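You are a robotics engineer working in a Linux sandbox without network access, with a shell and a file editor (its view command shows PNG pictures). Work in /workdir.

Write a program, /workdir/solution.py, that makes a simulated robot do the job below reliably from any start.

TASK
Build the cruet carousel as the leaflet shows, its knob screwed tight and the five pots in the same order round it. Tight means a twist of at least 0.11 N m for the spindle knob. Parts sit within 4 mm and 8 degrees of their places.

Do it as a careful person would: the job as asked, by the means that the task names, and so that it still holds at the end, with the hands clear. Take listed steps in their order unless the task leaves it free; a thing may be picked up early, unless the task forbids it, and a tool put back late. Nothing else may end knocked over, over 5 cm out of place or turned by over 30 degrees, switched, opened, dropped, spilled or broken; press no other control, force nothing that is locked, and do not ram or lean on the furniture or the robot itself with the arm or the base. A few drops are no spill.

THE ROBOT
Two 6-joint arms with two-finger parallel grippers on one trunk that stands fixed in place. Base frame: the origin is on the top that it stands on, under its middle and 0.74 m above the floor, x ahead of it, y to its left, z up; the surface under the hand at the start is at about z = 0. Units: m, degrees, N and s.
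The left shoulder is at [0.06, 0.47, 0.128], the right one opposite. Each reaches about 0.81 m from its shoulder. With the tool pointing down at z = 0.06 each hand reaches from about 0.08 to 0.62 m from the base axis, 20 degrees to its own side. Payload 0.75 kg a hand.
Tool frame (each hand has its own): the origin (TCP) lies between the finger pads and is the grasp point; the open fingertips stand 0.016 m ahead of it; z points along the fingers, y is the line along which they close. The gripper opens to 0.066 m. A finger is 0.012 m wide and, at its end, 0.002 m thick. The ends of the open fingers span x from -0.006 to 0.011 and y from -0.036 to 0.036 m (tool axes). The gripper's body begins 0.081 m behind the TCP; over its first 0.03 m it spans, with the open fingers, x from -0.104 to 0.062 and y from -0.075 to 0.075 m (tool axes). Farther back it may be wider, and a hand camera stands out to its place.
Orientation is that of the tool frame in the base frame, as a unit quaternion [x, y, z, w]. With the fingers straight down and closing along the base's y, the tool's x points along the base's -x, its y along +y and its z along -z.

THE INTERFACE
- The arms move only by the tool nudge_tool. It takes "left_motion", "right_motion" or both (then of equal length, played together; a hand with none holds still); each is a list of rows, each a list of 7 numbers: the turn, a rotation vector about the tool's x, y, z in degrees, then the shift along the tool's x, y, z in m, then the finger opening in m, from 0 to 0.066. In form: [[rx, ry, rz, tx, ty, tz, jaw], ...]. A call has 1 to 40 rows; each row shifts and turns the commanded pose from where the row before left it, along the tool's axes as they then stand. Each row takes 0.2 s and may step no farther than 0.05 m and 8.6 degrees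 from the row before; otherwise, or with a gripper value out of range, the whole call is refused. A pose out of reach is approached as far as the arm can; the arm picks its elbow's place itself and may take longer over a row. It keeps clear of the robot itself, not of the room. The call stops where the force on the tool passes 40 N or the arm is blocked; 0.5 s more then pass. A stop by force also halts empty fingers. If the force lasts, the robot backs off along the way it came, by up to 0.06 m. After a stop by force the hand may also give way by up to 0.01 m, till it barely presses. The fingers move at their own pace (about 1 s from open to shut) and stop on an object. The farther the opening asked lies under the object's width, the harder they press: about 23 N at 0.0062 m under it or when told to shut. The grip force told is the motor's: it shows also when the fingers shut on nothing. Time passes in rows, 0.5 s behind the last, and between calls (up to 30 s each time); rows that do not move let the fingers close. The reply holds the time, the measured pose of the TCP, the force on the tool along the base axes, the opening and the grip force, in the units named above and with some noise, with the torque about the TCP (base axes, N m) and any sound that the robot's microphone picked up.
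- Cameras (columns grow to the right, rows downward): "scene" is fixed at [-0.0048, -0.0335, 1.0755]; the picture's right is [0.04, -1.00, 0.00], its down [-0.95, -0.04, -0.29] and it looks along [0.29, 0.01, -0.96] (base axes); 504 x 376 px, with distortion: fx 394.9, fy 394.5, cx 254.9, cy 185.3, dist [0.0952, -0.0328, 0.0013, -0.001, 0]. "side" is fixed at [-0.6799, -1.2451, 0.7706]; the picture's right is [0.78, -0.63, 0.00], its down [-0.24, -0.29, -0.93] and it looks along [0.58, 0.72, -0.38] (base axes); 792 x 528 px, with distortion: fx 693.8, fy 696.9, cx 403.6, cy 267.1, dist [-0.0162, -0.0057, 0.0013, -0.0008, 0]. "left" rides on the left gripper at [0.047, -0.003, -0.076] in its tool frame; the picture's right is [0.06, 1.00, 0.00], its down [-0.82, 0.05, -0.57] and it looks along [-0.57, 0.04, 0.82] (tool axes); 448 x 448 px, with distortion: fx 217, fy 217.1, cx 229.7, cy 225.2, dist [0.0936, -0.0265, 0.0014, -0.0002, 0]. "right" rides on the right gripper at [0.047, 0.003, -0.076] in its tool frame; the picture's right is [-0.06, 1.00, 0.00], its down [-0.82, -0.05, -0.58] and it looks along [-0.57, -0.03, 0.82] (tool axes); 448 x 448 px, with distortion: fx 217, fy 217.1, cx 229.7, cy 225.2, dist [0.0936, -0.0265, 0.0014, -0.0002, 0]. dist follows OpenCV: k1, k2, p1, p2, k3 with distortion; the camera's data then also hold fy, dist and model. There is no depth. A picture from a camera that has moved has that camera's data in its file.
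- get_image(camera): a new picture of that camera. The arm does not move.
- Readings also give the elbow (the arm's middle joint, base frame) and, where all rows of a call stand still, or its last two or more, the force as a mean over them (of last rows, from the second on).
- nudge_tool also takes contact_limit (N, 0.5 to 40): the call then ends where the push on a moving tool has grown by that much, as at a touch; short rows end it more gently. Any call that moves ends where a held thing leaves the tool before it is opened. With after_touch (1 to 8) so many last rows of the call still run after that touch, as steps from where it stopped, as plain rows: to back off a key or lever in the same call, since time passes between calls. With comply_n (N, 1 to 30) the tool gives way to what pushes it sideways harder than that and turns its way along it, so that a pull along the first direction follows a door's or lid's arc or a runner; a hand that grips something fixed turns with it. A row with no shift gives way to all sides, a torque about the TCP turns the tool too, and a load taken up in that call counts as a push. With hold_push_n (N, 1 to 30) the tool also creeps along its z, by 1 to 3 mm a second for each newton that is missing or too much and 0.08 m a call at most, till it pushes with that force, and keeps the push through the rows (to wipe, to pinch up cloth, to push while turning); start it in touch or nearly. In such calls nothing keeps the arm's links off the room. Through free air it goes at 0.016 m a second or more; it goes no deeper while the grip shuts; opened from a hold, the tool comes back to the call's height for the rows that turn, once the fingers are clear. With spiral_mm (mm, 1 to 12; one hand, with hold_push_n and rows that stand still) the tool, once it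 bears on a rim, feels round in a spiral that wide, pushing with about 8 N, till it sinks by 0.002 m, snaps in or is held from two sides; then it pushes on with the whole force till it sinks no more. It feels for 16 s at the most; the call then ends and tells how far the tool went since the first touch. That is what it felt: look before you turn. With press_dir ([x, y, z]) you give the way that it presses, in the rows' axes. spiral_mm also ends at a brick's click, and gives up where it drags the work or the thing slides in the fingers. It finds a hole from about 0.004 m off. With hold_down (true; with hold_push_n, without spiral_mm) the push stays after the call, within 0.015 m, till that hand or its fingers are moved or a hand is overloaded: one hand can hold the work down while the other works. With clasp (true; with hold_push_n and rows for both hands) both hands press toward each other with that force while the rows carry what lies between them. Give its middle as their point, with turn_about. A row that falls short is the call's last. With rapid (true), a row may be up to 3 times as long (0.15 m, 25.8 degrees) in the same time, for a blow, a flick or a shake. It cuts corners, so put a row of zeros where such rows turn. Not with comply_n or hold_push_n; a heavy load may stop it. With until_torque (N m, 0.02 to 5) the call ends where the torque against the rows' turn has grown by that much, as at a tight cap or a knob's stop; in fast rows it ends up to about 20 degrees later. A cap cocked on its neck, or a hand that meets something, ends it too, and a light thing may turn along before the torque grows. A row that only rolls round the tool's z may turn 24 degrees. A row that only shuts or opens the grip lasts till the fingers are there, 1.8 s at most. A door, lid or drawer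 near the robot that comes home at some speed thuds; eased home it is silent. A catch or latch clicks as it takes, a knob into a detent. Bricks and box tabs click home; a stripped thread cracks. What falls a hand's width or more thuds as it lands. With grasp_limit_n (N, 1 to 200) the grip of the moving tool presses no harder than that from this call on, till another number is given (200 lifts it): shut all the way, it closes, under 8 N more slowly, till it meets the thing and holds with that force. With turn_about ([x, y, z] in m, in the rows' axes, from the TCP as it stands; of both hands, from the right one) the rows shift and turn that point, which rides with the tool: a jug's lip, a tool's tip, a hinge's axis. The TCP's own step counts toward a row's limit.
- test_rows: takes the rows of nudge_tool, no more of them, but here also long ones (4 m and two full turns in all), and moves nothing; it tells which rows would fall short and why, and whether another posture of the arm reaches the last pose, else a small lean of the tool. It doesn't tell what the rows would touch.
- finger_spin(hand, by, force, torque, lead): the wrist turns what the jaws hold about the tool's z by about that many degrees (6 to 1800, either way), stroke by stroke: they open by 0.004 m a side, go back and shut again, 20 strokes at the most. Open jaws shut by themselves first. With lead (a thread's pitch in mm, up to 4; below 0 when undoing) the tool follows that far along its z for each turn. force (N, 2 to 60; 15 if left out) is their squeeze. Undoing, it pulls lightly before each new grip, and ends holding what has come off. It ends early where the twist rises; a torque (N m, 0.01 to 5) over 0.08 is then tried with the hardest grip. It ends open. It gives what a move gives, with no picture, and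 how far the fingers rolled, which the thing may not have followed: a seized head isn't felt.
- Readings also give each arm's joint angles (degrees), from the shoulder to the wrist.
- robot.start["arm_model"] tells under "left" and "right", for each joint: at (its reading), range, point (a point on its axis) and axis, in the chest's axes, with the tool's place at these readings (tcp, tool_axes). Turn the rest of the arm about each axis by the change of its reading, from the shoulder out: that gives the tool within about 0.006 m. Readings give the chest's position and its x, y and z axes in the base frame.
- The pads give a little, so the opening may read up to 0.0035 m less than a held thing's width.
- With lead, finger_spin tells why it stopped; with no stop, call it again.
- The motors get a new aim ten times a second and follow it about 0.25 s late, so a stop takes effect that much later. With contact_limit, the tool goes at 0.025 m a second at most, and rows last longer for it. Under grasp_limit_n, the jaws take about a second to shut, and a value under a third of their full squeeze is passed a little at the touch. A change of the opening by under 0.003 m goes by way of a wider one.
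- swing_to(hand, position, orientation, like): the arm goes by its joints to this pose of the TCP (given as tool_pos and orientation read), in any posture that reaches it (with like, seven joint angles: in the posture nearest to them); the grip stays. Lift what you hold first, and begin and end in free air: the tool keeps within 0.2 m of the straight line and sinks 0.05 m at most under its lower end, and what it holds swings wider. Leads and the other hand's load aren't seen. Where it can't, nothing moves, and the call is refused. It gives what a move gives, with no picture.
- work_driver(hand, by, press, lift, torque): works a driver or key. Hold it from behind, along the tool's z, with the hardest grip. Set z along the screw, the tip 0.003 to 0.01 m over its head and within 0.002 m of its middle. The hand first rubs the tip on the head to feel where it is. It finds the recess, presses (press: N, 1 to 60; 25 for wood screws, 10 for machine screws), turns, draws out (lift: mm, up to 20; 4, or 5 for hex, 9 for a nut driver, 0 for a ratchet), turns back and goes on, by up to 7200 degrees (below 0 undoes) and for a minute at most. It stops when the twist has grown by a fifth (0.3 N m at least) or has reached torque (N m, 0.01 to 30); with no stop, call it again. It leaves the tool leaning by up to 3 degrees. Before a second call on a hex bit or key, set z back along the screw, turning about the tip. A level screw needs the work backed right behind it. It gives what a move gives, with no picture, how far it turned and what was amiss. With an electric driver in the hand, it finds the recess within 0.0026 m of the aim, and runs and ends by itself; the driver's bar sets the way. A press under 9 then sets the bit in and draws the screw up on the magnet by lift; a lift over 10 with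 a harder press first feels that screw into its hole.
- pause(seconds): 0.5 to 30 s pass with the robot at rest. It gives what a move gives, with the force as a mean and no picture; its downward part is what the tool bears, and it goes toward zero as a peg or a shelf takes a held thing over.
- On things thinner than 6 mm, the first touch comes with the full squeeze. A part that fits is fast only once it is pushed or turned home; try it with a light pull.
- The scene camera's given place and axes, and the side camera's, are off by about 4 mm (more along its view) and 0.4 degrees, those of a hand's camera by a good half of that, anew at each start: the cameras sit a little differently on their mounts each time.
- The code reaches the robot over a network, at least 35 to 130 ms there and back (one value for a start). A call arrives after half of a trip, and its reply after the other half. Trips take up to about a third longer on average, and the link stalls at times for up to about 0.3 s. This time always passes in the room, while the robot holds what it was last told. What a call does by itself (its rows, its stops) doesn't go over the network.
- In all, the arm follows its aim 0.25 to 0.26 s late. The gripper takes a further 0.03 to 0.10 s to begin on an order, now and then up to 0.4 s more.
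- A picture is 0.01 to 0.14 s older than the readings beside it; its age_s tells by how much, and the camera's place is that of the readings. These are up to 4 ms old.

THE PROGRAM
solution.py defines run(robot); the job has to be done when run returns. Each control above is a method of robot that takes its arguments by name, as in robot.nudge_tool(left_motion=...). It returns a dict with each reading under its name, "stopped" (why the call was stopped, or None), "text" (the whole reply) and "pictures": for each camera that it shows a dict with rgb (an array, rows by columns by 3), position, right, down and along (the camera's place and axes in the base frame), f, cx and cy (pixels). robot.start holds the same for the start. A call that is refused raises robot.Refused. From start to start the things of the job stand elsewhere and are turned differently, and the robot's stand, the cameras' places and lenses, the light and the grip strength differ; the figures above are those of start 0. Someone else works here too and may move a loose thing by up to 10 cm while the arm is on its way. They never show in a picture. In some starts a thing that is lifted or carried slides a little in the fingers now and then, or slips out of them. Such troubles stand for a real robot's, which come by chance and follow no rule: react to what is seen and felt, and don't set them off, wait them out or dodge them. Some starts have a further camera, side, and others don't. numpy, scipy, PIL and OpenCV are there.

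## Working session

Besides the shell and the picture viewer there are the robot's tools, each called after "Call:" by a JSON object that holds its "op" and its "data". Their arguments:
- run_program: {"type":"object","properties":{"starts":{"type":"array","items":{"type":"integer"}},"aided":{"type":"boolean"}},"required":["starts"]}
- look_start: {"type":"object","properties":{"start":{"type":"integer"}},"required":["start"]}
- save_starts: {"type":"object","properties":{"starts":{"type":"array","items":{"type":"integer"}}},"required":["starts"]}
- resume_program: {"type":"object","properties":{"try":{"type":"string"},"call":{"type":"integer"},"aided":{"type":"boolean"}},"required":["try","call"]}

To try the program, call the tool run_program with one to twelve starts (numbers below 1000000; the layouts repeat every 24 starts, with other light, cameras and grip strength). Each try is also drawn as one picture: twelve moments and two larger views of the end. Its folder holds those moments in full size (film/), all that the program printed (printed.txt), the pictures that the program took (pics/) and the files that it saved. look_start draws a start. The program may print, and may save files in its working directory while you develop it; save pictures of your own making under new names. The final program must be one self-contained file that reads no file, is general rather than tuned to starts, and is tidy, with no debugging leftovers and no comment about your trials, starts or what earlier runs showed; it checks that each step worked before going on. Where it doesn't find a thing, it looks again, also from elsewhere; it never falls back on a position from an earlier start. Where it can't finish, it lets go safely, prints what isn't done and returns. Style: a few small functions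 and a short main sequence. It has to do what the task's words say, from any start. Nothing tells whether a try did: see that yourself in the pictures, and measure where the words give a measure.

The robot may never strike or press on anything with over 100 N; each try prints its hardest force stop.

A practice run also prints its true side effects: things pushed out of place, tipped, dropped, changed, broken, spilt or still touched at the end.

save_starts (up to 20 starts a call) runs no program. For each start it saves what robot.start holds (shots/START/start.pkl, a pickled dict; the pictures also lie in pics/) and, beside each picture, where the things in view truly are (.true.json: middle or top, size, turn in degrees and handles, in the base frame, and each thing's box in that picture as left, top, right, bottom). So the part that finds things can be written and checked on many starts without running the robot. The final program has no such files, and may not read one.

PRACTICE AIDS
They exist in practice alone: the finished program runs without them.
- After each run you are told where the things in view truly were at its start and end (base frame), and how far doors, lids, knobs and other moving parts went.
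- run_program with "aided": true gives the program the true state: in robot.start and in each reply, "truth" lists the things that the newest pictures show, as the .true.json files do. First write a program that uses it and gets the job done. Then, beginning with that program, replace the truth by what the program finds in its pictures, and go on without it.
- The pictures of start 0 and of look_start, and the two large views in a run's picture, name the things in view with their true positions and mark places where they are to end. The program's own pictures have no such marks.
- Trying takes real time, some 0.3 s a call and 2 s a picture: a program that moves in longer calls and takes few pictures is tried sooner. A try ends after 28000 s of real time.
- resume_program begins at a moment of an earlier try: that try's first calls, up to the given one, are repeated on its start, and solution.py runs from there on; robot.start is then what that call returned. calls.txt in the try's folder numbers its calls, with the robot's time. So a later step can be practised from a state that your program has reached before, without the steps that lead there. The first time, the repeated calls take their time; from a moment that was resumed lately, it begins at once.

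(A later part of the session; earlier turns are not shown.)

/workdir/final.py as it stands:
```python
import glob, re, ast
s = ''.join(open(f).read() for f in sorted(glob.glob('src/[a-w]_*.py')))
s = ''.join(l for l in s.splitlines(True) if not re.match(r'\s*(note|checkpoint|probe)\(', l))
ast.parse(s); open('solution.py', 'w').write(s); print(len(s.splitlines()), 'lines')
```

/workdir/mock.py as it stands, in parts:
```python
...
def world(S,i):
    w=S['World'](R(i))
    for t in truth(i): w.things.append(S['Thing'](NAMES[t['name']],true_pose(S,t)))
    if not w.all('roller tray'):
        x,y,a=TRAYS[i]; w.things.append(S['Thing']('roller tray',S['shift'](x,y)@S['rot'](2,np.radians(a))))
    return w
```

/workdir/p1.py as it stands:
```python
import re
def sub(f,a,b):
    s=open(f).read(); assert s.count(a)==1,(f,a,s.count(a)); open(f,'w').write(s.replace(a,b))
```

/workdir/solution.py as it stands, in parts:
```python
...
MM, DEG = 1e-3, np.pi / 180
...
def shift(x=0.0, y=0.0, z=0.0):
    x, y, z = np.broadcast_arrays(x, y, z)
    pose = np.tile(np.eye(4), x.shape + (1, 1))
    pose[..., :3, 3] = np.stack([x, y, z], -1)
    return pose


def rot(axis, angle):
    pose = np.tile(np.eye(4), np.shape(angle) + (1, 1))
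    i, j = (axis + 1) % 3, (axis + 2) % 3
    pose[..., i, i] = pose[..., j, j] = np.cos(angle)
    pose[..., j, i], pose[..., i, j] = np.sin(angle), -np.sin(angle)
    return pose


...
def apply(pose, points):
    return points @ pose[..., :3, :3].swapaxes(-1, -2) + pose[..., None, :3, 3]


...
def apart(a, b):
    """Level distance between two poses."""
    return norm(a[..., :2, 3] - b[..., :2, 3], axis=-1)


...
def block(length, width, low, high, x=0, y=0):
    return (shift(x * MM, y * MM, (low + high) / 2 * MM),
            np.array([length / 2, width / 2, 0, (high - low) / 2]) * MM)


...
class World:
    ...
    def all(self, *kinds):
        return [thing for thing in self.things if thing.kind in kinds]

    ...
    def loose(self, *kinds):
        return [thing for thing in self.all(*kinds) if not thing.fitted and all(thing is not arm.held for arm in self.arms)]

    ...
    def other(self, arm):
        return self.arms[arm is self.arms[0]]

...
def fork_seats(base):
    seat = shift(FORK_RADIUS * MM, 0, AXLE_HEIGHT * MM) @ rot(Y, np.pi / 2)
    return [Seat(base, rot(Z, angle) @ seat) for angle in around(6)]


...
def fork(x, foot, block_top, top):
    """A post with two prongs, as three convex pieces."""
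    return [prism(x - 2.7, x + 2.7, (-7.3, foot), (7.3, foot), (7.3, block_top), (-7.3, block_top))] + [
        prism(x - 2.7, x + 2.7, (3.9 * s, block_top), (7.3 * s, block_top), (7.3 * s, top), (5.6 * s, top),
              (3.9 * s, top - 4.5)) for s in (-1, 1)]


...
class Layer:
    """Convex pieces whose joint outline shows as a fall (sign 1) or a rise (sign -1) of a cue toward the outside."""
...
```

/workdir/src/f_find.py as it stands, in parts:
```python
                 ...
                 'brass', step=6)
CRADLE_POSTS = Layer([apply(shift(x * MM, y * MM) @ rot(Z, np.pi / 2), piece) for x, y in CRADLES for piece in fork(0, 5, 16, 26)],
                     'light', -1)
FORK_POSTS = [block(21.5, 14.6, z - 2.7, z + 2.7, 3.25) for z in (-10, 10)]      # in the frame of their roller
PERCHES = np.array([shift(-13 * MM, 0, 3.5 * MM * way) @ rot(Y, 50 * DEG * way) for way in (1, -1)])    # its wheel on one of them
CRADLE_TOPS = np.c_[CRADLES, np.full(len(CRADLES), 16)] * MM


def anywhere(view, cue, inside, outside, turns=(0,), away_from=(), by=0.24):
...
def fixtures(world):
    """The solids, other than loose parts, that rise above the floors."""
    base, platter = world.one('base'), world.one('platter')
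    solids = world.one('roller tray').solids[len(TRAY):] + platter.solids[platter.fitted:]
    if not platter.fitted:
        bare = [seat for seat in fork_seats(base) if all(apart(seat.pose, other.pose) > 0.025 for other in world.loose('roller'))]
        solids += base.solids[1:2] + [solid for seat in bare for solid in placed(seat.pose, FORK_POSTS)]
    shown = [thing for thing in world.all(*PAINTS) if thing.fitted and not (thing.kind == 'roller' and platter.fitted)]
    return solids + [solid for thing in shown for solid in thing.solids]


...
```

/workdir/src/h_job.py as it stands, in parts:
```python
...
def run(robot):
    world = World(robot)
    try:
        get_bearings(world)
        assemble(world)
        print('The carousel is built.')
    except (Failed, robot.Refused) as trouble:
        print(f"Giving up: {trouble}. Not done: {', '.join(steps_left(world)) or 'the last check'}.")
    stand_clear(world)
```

```bash
cd /workdir && cat src/e_see.py; awk 'length>128{print FILENAME": "FNR": "length}' src/[a-h]_*.py; grep -n "Spy\|note(\|traceback\|pickle\|open(\|truth" solution.py; python -m pyflakes solution.py 2>&1 | head
```

```text
# ---------------------------------------------------------------- outlines in pictures (sizes in mm)

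def lathe(*profile, count=40, x=0, y=0):
    """Corner points of a convex turned piece; the profile holds pairs of radius and height."""
    a = around(count)
    return np.vstack([np.stack([x + r * np.cos(a), y + r * np.sin(a), z + 0 * a], 1) for r, z in profile]) * MM


def prism(x0, x1, *section):
    return np.array([(x, y, z) for x in (x0, x1) for y, z in section]) * MM


def fork(x, foot, block_top, top):
    """A post with two prongs, as three convex pieces."""
    return [prism(x - 2.7, x + 2.7, (-7.3, foot), (7.3, foot), (7.3, block_top), (-7.3, block_top))] + [
        prism(x - 2.7, x + 2.7, (3.9 * s, block_top), (7.3 * s, block_top), (7.3 * s, top), (5.6 * s, top),
              (3.9 * s, top - 4.5)) for s in (-1, 1)]


@dataclass(eq=False)
class Layer:
    """Convex pieces whose joint outline shows as a fall (sign 1) or a rise (sign -1) of a cue toward the outside."""
    pieces: list
    cue: str
    sign: int = 1
    step: float = 2.5

    def contour(self, view, pose):
        """Points on the outline and its tangents there, in the thing's frame."""
        points, tangents, owners, hulls = [], [], [], []
        for k, piece in enumerate(self.pieces):
            flat = (view.rays(apply(pose, piece)) * view.picture['f']).astype(np.float32)
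            ring = cv2.convexHull(flat, returnPoints=False).ravel()
            hulls.append(flat[ring])
            sides = np.roll(piece[ring], -1, 0) - piece[ring]
            run = np.r_[0, np.cumsum(norm(np.roll(flat[ring], -1, 0) - flat[ring], axis=1))]
            at = np.interp(np.arange(self.step / 2, run[-1], self.step), run, np.arange(len(run)))
            i = np.minimum(at.astype(int), len(ring) - 1)
            points.append(piece[ring][i] + sides[i] * (at - i)[:, None])
            tangents.append(sides[i])
            owners.append(np.full(len(i), k))
        points, tangents, owners = map(np.concatenate, (points, tangents, owners))
        outside = view.rays(apply(pose, points)) * view.picture['f'] + 1.5 * view.normals(pose, points, tangents)
        keep = np.ones(len(points), bool)
        for k, hull in enumerate(hulls):
            near = np.flatnonzero(np.all((outside > hull.min(0)) & (outside < hull.max(0)), 1) & (owners != k))
            sides, offsets = np.roll(hull, -1, 0) - hull, outside[near, None] - hull
            keep[near[np.all(sides[:, 0] * offsets[..., 1] >= sides[:, 1] * offsets[..., 0], 1)]] = False
        return points[keep], tangents[keep]


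class Turned:
    """A turned part, given by the corners (radius, height, whether it shows as a rim) of its profile from the foot up."""
    cue, sign = 'any', 1

    def __init__(self, *corners):
        corners = np.array(corners, float)
        self.profile, self.rims = corners[:, :2] * MM, corners[corners[:, 2] > 0, :2] * MM
        closed = np.vstack([(-9, corners[0, 1]), corners[:, :2], (-9, corners[-1, 1])])
        section = cv2.fillPoly(np.zeros((560, 160), np.uint8), [np.round((closed + (0, 20)) * 4).astype(np.int32)], 1)
        self.section = cv2.erode(section, np.ones((5, 5)))

    def contour(self, view, pose):
        """Points on the visible rims and flanks and their tangents, in the part's frame."""
        eye = (inv(pose) @ view.pose)[:3, 3]
        step = 2 * norm(eye) / view.picture['f']
        lines = [np.array([r + 0 * a, a, z + 0 * a, 0 * a, 1 + 0 * a, 0 * a])
                 for r, z in self.rims for a in [around(max(6, int(2 * np.pi * r / step)))]]
        for (r, z), (dr, dz) in zip(self.profile, np.diff(self.profile, axis=0)):
            offset, span = r * dz + dr * (eye[Z] - z), dz * norm(eye[:2])
            if dz > 0 and abs(offset) < span:
                count = int(np.hypot(dr, dz) * norm(eye[:2]) / norm(eye) / step)
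                t = (np.arange(count) + 0.5) / max(count, 1)
                for a in np.arctan2(eye[Y], eye[X]) + np.arccos(offset / span) * np.array([-1, 1]):
                    lines.append(np.array([r + t * dr, a + 0 * t, z + t * dz, dr + 0 * t, 0 * t, dz + 0 * t]))
        r, a, z, dr, da, dz = np.hstack(lines)
        points = np.stack([r * np.cos(a), r * np.sin(a), z], 1)
        tangents = np.stack([dr * np.cos(a) - r * da * np.sin(a), dr * np.sin(a) + r * da * np.cos(a), dz], 1)
        toward = (eye - points) / norm(eye - points, axis=1, keepdims=True)
        x, y, z = np.moveaxis(points + np.geomspace(1, 90, 24)[:, None, None] * MM * toward, -1, 0) / MM
        hidden = sample(self.section, np.stack([np.hypot(x, y), z + 20], -1) * 4, order=0).any(0)
        return points[~hidden], tangents[~hidden]


CRUET_SHAPE = Turned((22.7, 0.5, 1), (22.9, 51, 1), (12, 68, 0), (12, 76, 0), (13.5, 76, 0), (13.4, 84, 1), (10, 86, 0))
SHAKER_SHAPE = Turned((22.7, 0.5, 1), (22.9, 49.5, 1), (19.6, 55, 1), (19.3, 61.5, 1), (12, 63.5, 0), (0, 64, 0))
SHAPES = {
    'vinegar': CRUET_SHAPE, 'soy': CRUET_SHAPE, 'salt': SHAKER_SHAPE, 'pepper': SHAKER_SHAPE,
    'chilli': Turned((22.7, 0.5, 1), (23, 46, 1), (20, 46, 1), (20, 4, 0)),
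    'lid': Turned((19, 0, 0), (19, 5, 0), (23.5, 5, 1), (23.4, 8, 1), (5, 13, 0), (5, 18, 0), (7.3, 20, 0), (7.3, 26, 1)),
    'knob': Turned((3.5, 0, 1), (10.7, 0, 1), (10.7, 14, 0), (14.8, 15, 1), (14.8, 26, 1), (12.6, 28, 1)),
    'roller': Turned((2.4, -14.8, 1), (2.4, -6, 0), (11.2, -5.8, 1), (12, -4.5, 0),
                     (12, 4.5, 0), (11.2, 5.8, 1), (2.4, 6, 0), (2.4, 14.8, 1)),
}
RING_PLACES = RING_RADIUS * np.c_[np.cos(around(5)), np.sin(around(5))]
FORKS = Layer([apply(rot(Z, a), piece) for a in around(6) for x in (64.3, 84.4) for piece in fork(x, 17.6, 29.2, 39.15)],
              'brass', step=2)
DISC = Layer([lathe((100, 0), (100, 15.3), (97.7, 17.6), count=120)], 'green', step=4)
SPINDLE = Layer([lathe((5.85, 17.6), (5.85, 92), count=16), lathe((2.8, 92), (2.8, 102), count=16)], 'any', step=3)
PLATE = Layer([lathe((110, 0), (110, 6), count=120)], 'wood', step=4)
RINGS = Layer([lathe((27.7, 12), x=x, y=y) for x, y in RING_PLACES], 'light', step=3)
RING_HOLES = Layer([lathe((25.2, 12), x=x, y=y) for x, y in RING_PLACES], 'light', -1, step=3)
PLATTER = [PLATE, RINGS, RING_HOLES]
FINGER_HULL = np.array([(x, y, z) for z, thick, xs in [(17, 3, (1, 11)), (0, 10, (-7, 13)), (-20, 18, (-18, 16)),
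                                                       (-45, 24, (-29, 27))] for x in xs for y in (-1, thick)]) * MM


def camera_pose(picture):
    pose = shift(*picture['position'])
    pose[:3, :3] = Rotation.from_matrix(np.c_[picture['right'], picture['down'], picture['along']]).as_matrix()
    return pose


class View:
    """A picture with the camera's pose and a mask of the pixels that nothing known hides."""

    def __init__(self, picture, pose):
        self.picture, self.pose = picture, pose
        self.rgb = cv2.GaussianBlur(picture['rgb'].astype(np.float32), (0, 0), 0.6)
        self.free = np.pad(np.ones(np.subtract(self.rgb.shape[:2], 2), np.uint8), 1)

    def copy(self):
        twin = copy(self)
        twin.free = self.free.copy()
        return twin

    def rays(self, points):
        local = (points - self.pose[:3, 3]) @ self.pose[:3, :3]
        return np.clip(local[..., :2] / np.maximum(local[..., 2:], 0.005), -3, 3)

    def pixels(self, points):
        return self.through_lens(self.rays(points))

    def through_lens(self, rays):
        (x, y), p = np.moveaxis(rays, -1, 0), self.picture
        k1, k2, p1, p2, k3 = p.get('dist', np.zeros(5))
        r2 = np.minimum(x * x + y * y, 2.2)
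        scale = 1 + r2 * (k1 + r2 * (k2 + r2 * k3))
        return np.stack([p['f'] * (x * scale + 2 * p1 * x * y + p2 * (r2 + 2 * x * x)) + p['cx'],
                         p.get('fy', p['f']) * (y * scale + p1 * (r2 + 2 * y * y) + 2 * p2 * x * y) + p['cy']], -1)

    def normals(self, pose, points, tangents):
        along = self.pixels(apply(pose, points + 1e-3 * tangents)) - self.pixels(apply(pose, points))
        return along[:, ::-1] * (1, -1) / (norm(along, axis=1, keepdims=True) + 1e-12)

    def hide(self, points, margin=2):
        """Masks the pixels of a convex body, cut off behind and beside the camera."""
        local = (points - self.pose[:3, 3]) @ self.pose[:3, :3]
        ahead, behind = local[local[:, Z] > 0.01], local[local[:, Z] <= 0.01, None]
        cuts = ahead + (behind - ahead) * ((ahead[:, 2:] - 0.01) / (ahead - behind)[..., 2:])
        local = np.vstack([ahead, cuts.reshape(-1, 3)])
        if len(local):
            area, flat = cv2.intersectConvexConvex(cv2.convexHull(np.float32(1000 * local[:, :2] / local[:, 2:])), FIELD)
            if area > 0:
                hull = cv2.convexHull(np.round(self.through_lens(flat / 1000)).astype(np.int32))
                cv2.fillConvexPoly(self.free, hull, 0)
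                cv2.polylines(self.free, [hull], True, 0, 2 * margin + 1)

    def hide_solids(self, solids, margin=1):
        for solid in solids:
            self.hide(corners(solid), margin)

    def hide_balls(self, centres, radii):
        depths = (centres - self.pose[:3, 3]) @ self.pose[:3, Z]
        for pixel, size in zip(self.pixels(centres)[depths > 0.1], (radii / depths)[depths > 0.1]):
            cv2.circle(self.free, tuple(pixel.astype(int).tolist()), int(size * self.picture['f']) + 3, 0, -1)

    def shows(self, pixels):
        return sample(self.free, pixels, order=0, mode='constant') > 0

    def share_of(self, thing):
        """How much of a small part's outline is in view and near enough to be made out."""
        if norm(thing.middle - self.pose[:3, 3]) > 0.45:
            return 0
        points, _ = SHAPES[thing.kind].contour(self, thing.pose)
        return self.shows(self.pixels(apply(thing.pose, points))).mean()

    def disproves(self, thing):
        """Whether the part's place is in plain view from close above and shows nothing like it."""
        sight = self.pose[:3, 3] - thing.middle
        return (norm(sight) < 0.3 and sight[Z] > 0.8 * norm(sight) and self.share_of(thing) > 0.9
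                and search(self, SHAPES[thing.kind], thing.pose[None], 0.008)[0] < 0.25)

    @cached_property
    def cues(self):
        r, g, b = np.moveaxis(self.rgb, -1, 0)
        total = r + g + b + 30
        return {'any': np.log(self.rgb + 20), 'brass': 3 * (r - b) / total, 'green': 8 * (g - r) / total,
                'teal': np.minimum(4 * (g - r) / total, 0.2) - np.log(g + 20) / 2,
                'light': np.log(g + 20), 'blue': np.log(b + 20), 'wood': 5 * (r - 2 * g + b) / total}

    @cached_property
    def grain(self):
        """For each pixel the doubled direction of its edge as a complex number, up to 1 in size for a clear edge."""
        smooth = cv2.GaussianBlur(self.cues['any'], (0, 0), 0.6)
        slope = np.gradient(smooth, axis=1) + 1j * np.gradient(smooth, axis=0)
        return np.complex64(np.sum(slope ** 2, -1) / (np.sum(np.abs(slope) ** 2, -1) + GRAIN ** 2))


GRAIN = 0.035
FIELD = 1100 * np.float32([(1, 1), (-1, 1), (-1, -1), (1, -1)])     # no camera sees farther aside, in mm at 1 m


def sample(image, pixels, order=1, mode='nearest'):
    return map_coordinates(image, [pixels[..., 1], pixels[..., 0]], order=order, mode=mode)


def outline(view, layer, pose):
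    """The visible points of the layer's outline in the thing's frame, their pixels and the normals there."""
    points, tangents = layer.contour(view, pose)
    pixels, normals = view.pixels(apply(pose, points)), view.normals(pose, points, tangents)
    keep = view.shows(pixels - 2 * normals) & view.shows(pixels + 2 * normals)
    return points[keep], pixels[keep], normals[keep]


def edges(view, layer, pose, reach):
    """For each outline point the strongest edge within reach pixels along its normal."""
    points, pixels, normals = outline(view, layer, pose)
    span = np.arange(-reach - 1.5, reach + 1.51, 0.5)
    probes = pixels[:, None] + span[:, None] * normals[:, None]
    cue = view.cues[layer.cue if reach > 2 or layer.cue == 'light' else 'any']
    slopes = np.array([gaussian_filter1d(sample(plane, probes), 1.5, axis=1, order=1)
                       for plane in np.moveaxis(np.atleast_3d(cue), -1, 0)])
    strength = (norm(slopes, axis=0) if cue.ndim == 3 else -layer.sign * slopes[0]) * view.shows(probes)
    i = np.argmax((strength * np.exp(-0.35 * (span / reach) ** 2))[:, 3:-3], 1) + 3
    a, b, c = (strength[np.arange(len(i)), i + d] for d in (-1, 0, 1))
    offsets = span[i] + 0.5 * np.clip(0.5 * (a - c) / np.minimum(a - 2 * b + c, -1e-9), -1, 1)
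    return points, pixels + normals * offsets[:, None], normals, np.clip((b - 0.01) / 0.06, 0, 1)


@dataclass
class Fit:
    pose: np.ndarray
    support: float          # the share of the visible outline that lies on an edge
    count: int              # how many outline points were visible
    information: np.ndarray

    @property
    def good(self):
        return self.support > 0.5 and self.count > 40


def fit(view, layers, prior, doubt, reaches, start=None, axes=np.eye(3)):
    """Moves the layers' outline onto the picture's edges; doubt is that of the prior's turn and shift along the axes."""
    frame = np.kron(np.eye(2), axes)
    stiffness = frame @ np.diag(np.asarray(doubt) ** -2.0) @ frame.T
    pose, trials = prior if start is None else start, np.vstack([np.zeros(6), 1e-5 * np.eye(6)])
    for reach in reaches:
        points, found, normals, weights = map(np.concatenate, zip(*(edges(view, layer, pose, reach) for layer in layers)))
        for _ in range(4):
            misses = np.sum((view.pixels(apply(moved(pose, trials), points)) - found) * normals, -1)
            slope, miss = (misses[1:] - misses[0]) / 1e-5, misses[0]
            scale = max(0.6, reach / 4)
            weighted = slope * weights / (1 + (miss / scale) ** 2) / (2 * scale) ** 2
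            information = weighted @ slope.T
            pose = moved(pose, -np.linalg.solve(information + stiffness,
                                                weighted @ miss + stiffness @ difference(pose, prior)))
    near = np.maximum(1, 0.6 * MM * view.picture['f'] / norm(apply(pose, points) - view.pose[:3, 3], axis=1))
    support = np.sum((np.abs(miss) < near) & (weights > 0.15)) / max(len(miss), 1)
    return Fit(pose, support, len(miss), information)


def best_fit(view, layers, prior, doubt, reaches, starts):
    """The fit from the first start, unless another does clearly better. Each keeps near the turn that it starts with."""
    fits = [fit(view, layers, prior @ rot(Z, heading(start) - heading(prior)), doubt, reaches, start) for start in starts]
    return max(fits, key=lambda found: found.support + 0.04 * (found is fits[0]))


def search(view, shape, poses, reach, axes=np.eye(3)[:2]):
    """Shifts each pose along the two axes by up to reach. Gives the one whose outline runs best with the picture's edges."""
    stride = 1.5 * norm((poses[0] - view.pose)[:3, 3]) / view.picture['f']
    span = np.arange(-int(reach / stride), int(reach / stride) + 1) * stride
    shifts = np.array([pair for pair in product(span, span) if np.hypot(*pair) <= reach])
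    best = -1, poses[0]
    for pose in poses:
        points, tangents = shape.contour(view, pose)
        pixels = view.pixels(apply(pose, points) + np.vstack([np.zeros(3), axes * MM])[:, None])
        pixels = pixels[0] + np.tensordot(shifts / MM, pixels[1:] - pixels[0], 1)
        u, v = np.moveaxis(np.clip(pixels + 0.5, 0, np.subtract(view.free.shape[::-1], 1)).astype(int), -1, 0)
        shown = view.free[v, u]
        agreement = (view.grain[v, u] * shown @ (view.normals(pose, points, tangents) @ (1, -1j)) ** 2).real
        score = agreement / np.maximum(shown.sum(1), 0.85 * len(points))
        best = max(best, (score.max(), shift(*shifts[np.argmax(score)] @ axes) @ pose), key=lambda pair: pair[0])
    return best


def agreement(view, shape, pose):
    return search(view, shape, pose[None], 0)[0]


def one_sidedness(view, shape, pose):
    """How much of the agreement comes from one direction alone, as it does along a straight edge."""
    _, pixels, normals = outline(view, shape, pose)
    (u, v), directions = (pixels + 0.5).astype(int).T, (normals @ (1, -1j)) ** 2
    agreements = (view.grain[v, u] * directions).real
    return abs(np.mean((agreements - agreements.mean()) * directions))


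def best_of(view, poses, cue, inside, outside):
    """Of the poses, the one at which the cue is highest on the inside points and lowest on the outside points."""
    means = []
    for points in (inside, outside):
        pixels = view.pixels(apply(poses, points))
        shown = view.shows(pixels)
        means.append((np.sum(sample(cue, pixels) * shown, 1), shown.sum(1)))
    (high, n), (low, m) = means
    score = (high / np.maximum(n, 1) - low / np.maximum(m, 1)) * np.sqrt(np.minimum(n / len(inside), m / len(outside)))
    return poses[np.argmax(score)], score.max()


def grid_about(pose, half, step):
    span = np.arange(-half, half + step / 2, step)
    return shift(*np.reshape(np.meshgrid(span, span), (2, -1))) @ pose


def fit_base(view, guess, tilt=0.5 * DEG, height=2 * MM, half=0.012):
    """The base near the guess; its turn is the one nearest to the guess's."""
    unturned, doubt = ([tilt, tilt, turn, 0.05, 0.05, height] for turn in (1e-3, 0.6 * DEG))
    pose, _ = best_of(view, grid_about(guess, half, 0.004), view.cues['green'], lathe((92, 17.6)), lathe((108, 4)))
    pose = fit(view, [DISC], guess, unturned, (12, 8, 5), pose).pose
    posts = np.vstack([lathe((r, z), count=6) for r in (64.3, 84.4) for z in (24, 30)])
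    on, off = (apply(rot(Z, np.array(turns) * DEG), posts).reshape(-1, 3) for turns in ((-3.5, 0, 3.5), (-10, 10)))
    shiny = cv2.GaussianBlur(view.cues['brass'] + view.cues['light'] / 2, (0, 0), 2)
    turned, _ = best_of(view, pose @ rot(Z, np.arange(-30, 30) * DEG), shiny, on, off)
    pose = best_fit(view, [DISC, FORKS], guess, doubt, (8, 6, 4, 3), [pose, turned, guess]).pose
    return best_fit(view, [DISC, FORKS, SPINDLE], guess, doubt, (3, 2, 2), [pose])


def fit_platter(view, guess, tilt=0.5 * DEG, height=2 * MM, half=0.012):
    """The platter near the guess; its turn is the one nearest to the guess's."""
    unturned, doubt = ([tilt, tilt, turn, 0.05, 0.05, height] for turn in (1e-3, 0.6 * DEG))
    pose, _ = best_of(view, grid_about(guess, half, 0.004), view.cues['wood'], lathe((106, 6)), lathe((116, 0)))
    pose = fit(view, [PLATE], guess, unturned, (10, 6), pose).pose
    on, off = (np.vstack([lathe((r, 12), count=24, x=x, y=y) for x, y in RING_PLACES]) for r in (26.5, 20))
    blurred = cv2.GaussianBlur(view.cues['light'], (0, 0), 2)
    turned, _ = best_of(view, pose @ rot(Z, np.arange(-36, 36) * DEG), blurred, on, off)
    return best_fit(view, PLATTER, guess, doubt, (8, 6, 4, 3, 2, 2), [guess, pose, turned])


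FITTERS = {'base': fit_base, 'platter': fit_platter}


# ---------------------------------------------------------------- the hands' cameras

def camera_of(side, read, camera, errors):
    """Where a hand's camera truly is, given the readings and the place that they tell for it."""
    mounted = inv(tool_at(SHOULDER[side], read)) @ camera
    return tool_at(SHOULDER[side] + errors[14:], true_joints(read, errors)) @ moved(mounted, errors[8:14])


def look(arm):
    """A new picture of the hand's camera, with the fingers masked."""
    picture = arm.robot.get_image(camera=arm.side)['pictures'][arm.side]
    view = View(picture, camera_of(arm.side, arm.read, camera_pose(picture), arm.errors))
    opening, margin = (arm.width + 8 * MM, 0) if arm.held else (arm.width, 2)
    for side in (1, -1):
        view.hide(apply(arm.tool, (FINGER_HULL + (0, opening / 2, 0)) * (1, side, 1)), margin)
    return view


def calibrate(arm, base, sightings):
    """Takes on the errors of the arm's readings that explain these sightings of the level base; False if none do."""
    def misses(x):
        pose = base.pose @ rot(Z, x[-1])
        seen = [weight @ difference(camera_of(arm.side, read, camera, x[:-1]) @ relative, pose)
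                for read, camera, relative, weight in sightings]
        return np.concatenate(seen + [x / np.r_[ERROR_DOUBT, 1.5 * DEG]])

    solution = least_squares(misses, np.r_[arm.errors, 0], x_scale=0.01)
    note('cal', np.abs(solution.fun[:-len(solution.x)]).max(), np.abs(solution.fun[-len(solution.x):]).max(), solution.x[:11] / DEG, solution.x[11:17] / DEG * 1000 * DEG)
    if np.abs(solution.fun).max() < 4:
        arm.errors, arm.sightings = solution.x[:-1], sightings
    return arm.sightings is sightings
src/e_see.py: 372: 170
src/f_find.py: 24: 131
src/f_find.py: 27: 130
src/f_find.py: 251: 130
src/h_job.py: 306: 145
python3.13: No module named pyflakes
```

```bash
cd /workdir && cat > e1.py <<'EOF'
from p1 import sub
sub('src/f_find.py', """CRADLE_POSTS = Layer([apply(shift(x * MM, y * MM) @ rot(Z, np.pi / 2), piece) for x, y in CRADLES for piece in fork(0, 5, 16, 26)],
                     'light', -1)
FORK_POSTS = [block(21.5, 14.6, z - 2.7, z + 2.7, 3.25) for z in (-10, 10)]      # in the frame of their roller
PERCHES = np.array([shift(-13 * MM, 0, 3.5 * MM * way) @ rot(Y, 50 * DEG * way) for way in (1, -1)])    # its wheel on one of them
CRADLE_TOPS = np.c_[CRADLES, np.full(len(CRADLES), 16)] * MM
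""", """CRADLE_POSTS = Layer([apply(shift(x * MM, y * MM) @ rot(Z, np.pi / 2), piece)
                      for x, y in CRADLES for piece in fork(0, 5, 16, 26)], 'light', -1)
CRADLE_TOPS = np.c_[CRADLES, np.full(len(CRADLES), 16)] * MM
# In the frame of a roller's seat: the fork's two posts, and the poses of a roller whose wheel lies on one of them.
FORK_POSTS = [block(21.5, 14.6, z - 2.7, z + 2.7, 3.25) for z in (-10, 10)]
PERCHES = np.array([shift(-13 * MM, 0, 3.5 * MM * way) @ rot(Y, 50 * DEG * way) for way in (1, -1)])
""")
sub('src/f_find.py', """        bare = [seat for seat in fork_seats(base) if all(apart(seat.pose, other.pose) > 0.025 for other in world.loose('roller'))]
""", """        bare = [seat for seat in fork_seats(base)
                if all(apart(seat.pose, other.pose) > 0.025 for other in world.loose('roller'))]
""")
sub('src/h_job.py', """    except (Failed, robot.Refused) as trouble:
        print(f"Giving""", """    except Exception as trouble:        # whatever ends the work, the hands are to let go and stand clear
        print(f"Giving""")
EOF
python e1.py && python final.py && python -c "import solution" && awk 'length>128' solution.py | wc -l; grep -n "#" solution.py | grep -iv "^[0-9]*:# ---" | cut -c1-170 | head -70; cp solution.py old/final_1520.py
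```

```text
2266 lines
0
97:JOINT_MIN = np.array([-165, -45, 30, -150, 15, -165]) * DEG       # the elbow is not to swing far behind the shoulder
188:# The arms stop short of these by themselves.
191:POTS = ('vinegar', 'soy', 'salt', 'pepper', 'chilli')      # clockwise from above, as in the leaflet
192:WEIGHT = {'platter': 1.5, **dict.fromkeys(POTS, 0.6)}       # roughly, against one another
196:# Where a part is gripped: height on its axis, width there, how far ahead of the TCP that point lies,
197:# the opening before the grip, and the angles between the fingers and the part's axis.
207:# A part that has fallen on its head is gripped like this, and set down at the tilt from which it falls on by itself.
222:    tried: tuple = ()       # the tool's poses at the grips tried so far
244:    drops: tuple = (0,)     # how many mm above its seat the part may be let go
253:    if kind == 'roller':    # in a tight place: by the wheel's faces, the fingertips just above the axle
268:# The robot as balls (x, y, z, radius): a finger from its inner face, the hand in the tool's frame, the links.
300:    order = np.resize(np.arange(len(radii)), (-(-len(radii) // 9), 9))       # boxes of nine balls are tested first
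316:# A soft joint comes to rest beside its aim by a + b * lever + way * (c + d * |lever|) + e * lever degrees, where way
317:# is the sign of its last motion and e stands for the load. These are first guesses; each move refines them.
323:# What the readings may be off by: six joint angles, the sag of shoulder and elbow, the camera's mount, the shoulder's place.
396:            except self.robot.Refused:      # too near the robot itself; the next move will try again
507:TALLEST = 0.105         # no loose thing stands higher
508:NEAREST_CORNER = 0.71, 0.555        # the table's far left corner is taken to be this near till it has been seen
509:JOINT_PACE = np.array([0.5, 0.5, 0.35, 0.2, 0.25, 0.12])       # rough tool travel for a radian of each joint
540:        self.troubled = set()                       # the kinds of which a part may have fallen over
544:        self.screwed, self.tight = 0.0, False       # how far the knob has been turned, and whether that is enough
712:    except Failed:      # from a tight place the hand first draws straight back, or lifts its load
749:AWKWARD = 12            # a cost above which other ways are tried
1099:FIELD = 1100 * np.float32([(1, 1), (-1, 1), (-1, -1), (1, -1)])     # no camera sees farther aside, in mm at 1 m
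1132:    support: float          # the share of the visible outline that lies on an edge
1133:    count: int              # how many outline points were visible
1297:# In the frame of a roller's seat: the fork's two posts, and the poses of a roller whose wheel lies on one of them.
1368:    sure: float = 0.5               # the score from which its outline is believed
1369:    blue: tuple = (-0.35, 0.4)      # the range of its log blue over green
1370:    tries: int = 2                  # how many spots in a picture are tested for it
1436:    radius, height = (23, 30) if paint.height > 30 and pose[Z, Z] < 0.7 else (paint.radius, paint.height)     # a lying pot
1540:    points = np.vstack([corners(solid) for solid in thing.solids]) + 8 * MM * UP * (thing.kind == 'lid')    # out of its pot
1559:        by = -2 if score > paint.sure + (0.05 if known else 0.25) else 0.4      # with a clear outline the hue will do
1800:    unlikely = 0.03 if pot else 0.012       # for each degree; a pot hangs from its grip and seldom swings
1894:THREAD = 2160 * DEG     # the knob's turn from the top of the stud to its seat
1896:STROKE = 145 * DEG      # the wrist turns so far to either side
1898:TIGHT = 0.16            # N m; well over the 0.11 asked for, since the reading is rough
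1906:    limit = np.interp(arm.q[2] / DEG, (55, 75), (36, 20))       # friction shows the more, the straighter the elbow
1921:    if (arm.tool - picks[best])[Z, 3] > 3.5 * MM:       # the fingertips may stand on the table
1963:            if (arm.tool - hover)[Z, 3] < 7 * MM:       # else the part has slid and stands on something
2128:STEPS = 'roller', 'platter', 'knob', 'vinegar', 'soy', 'pepper', 'salt', 'chilli', 'lid'      # the leaflet's order
2130:COVERS = {'platter': 'roller', 'lid': 'chilli'}      # what a part hides is checked once more before it goes on
2131:SETBACKS = 30           # so much trouble in all ends the work
2132:PATIENCE = 2400         # and so do so many seconds
2264:    except Exception as trouble:        # whatever ends the work, the hands are to let go and stand clear
```

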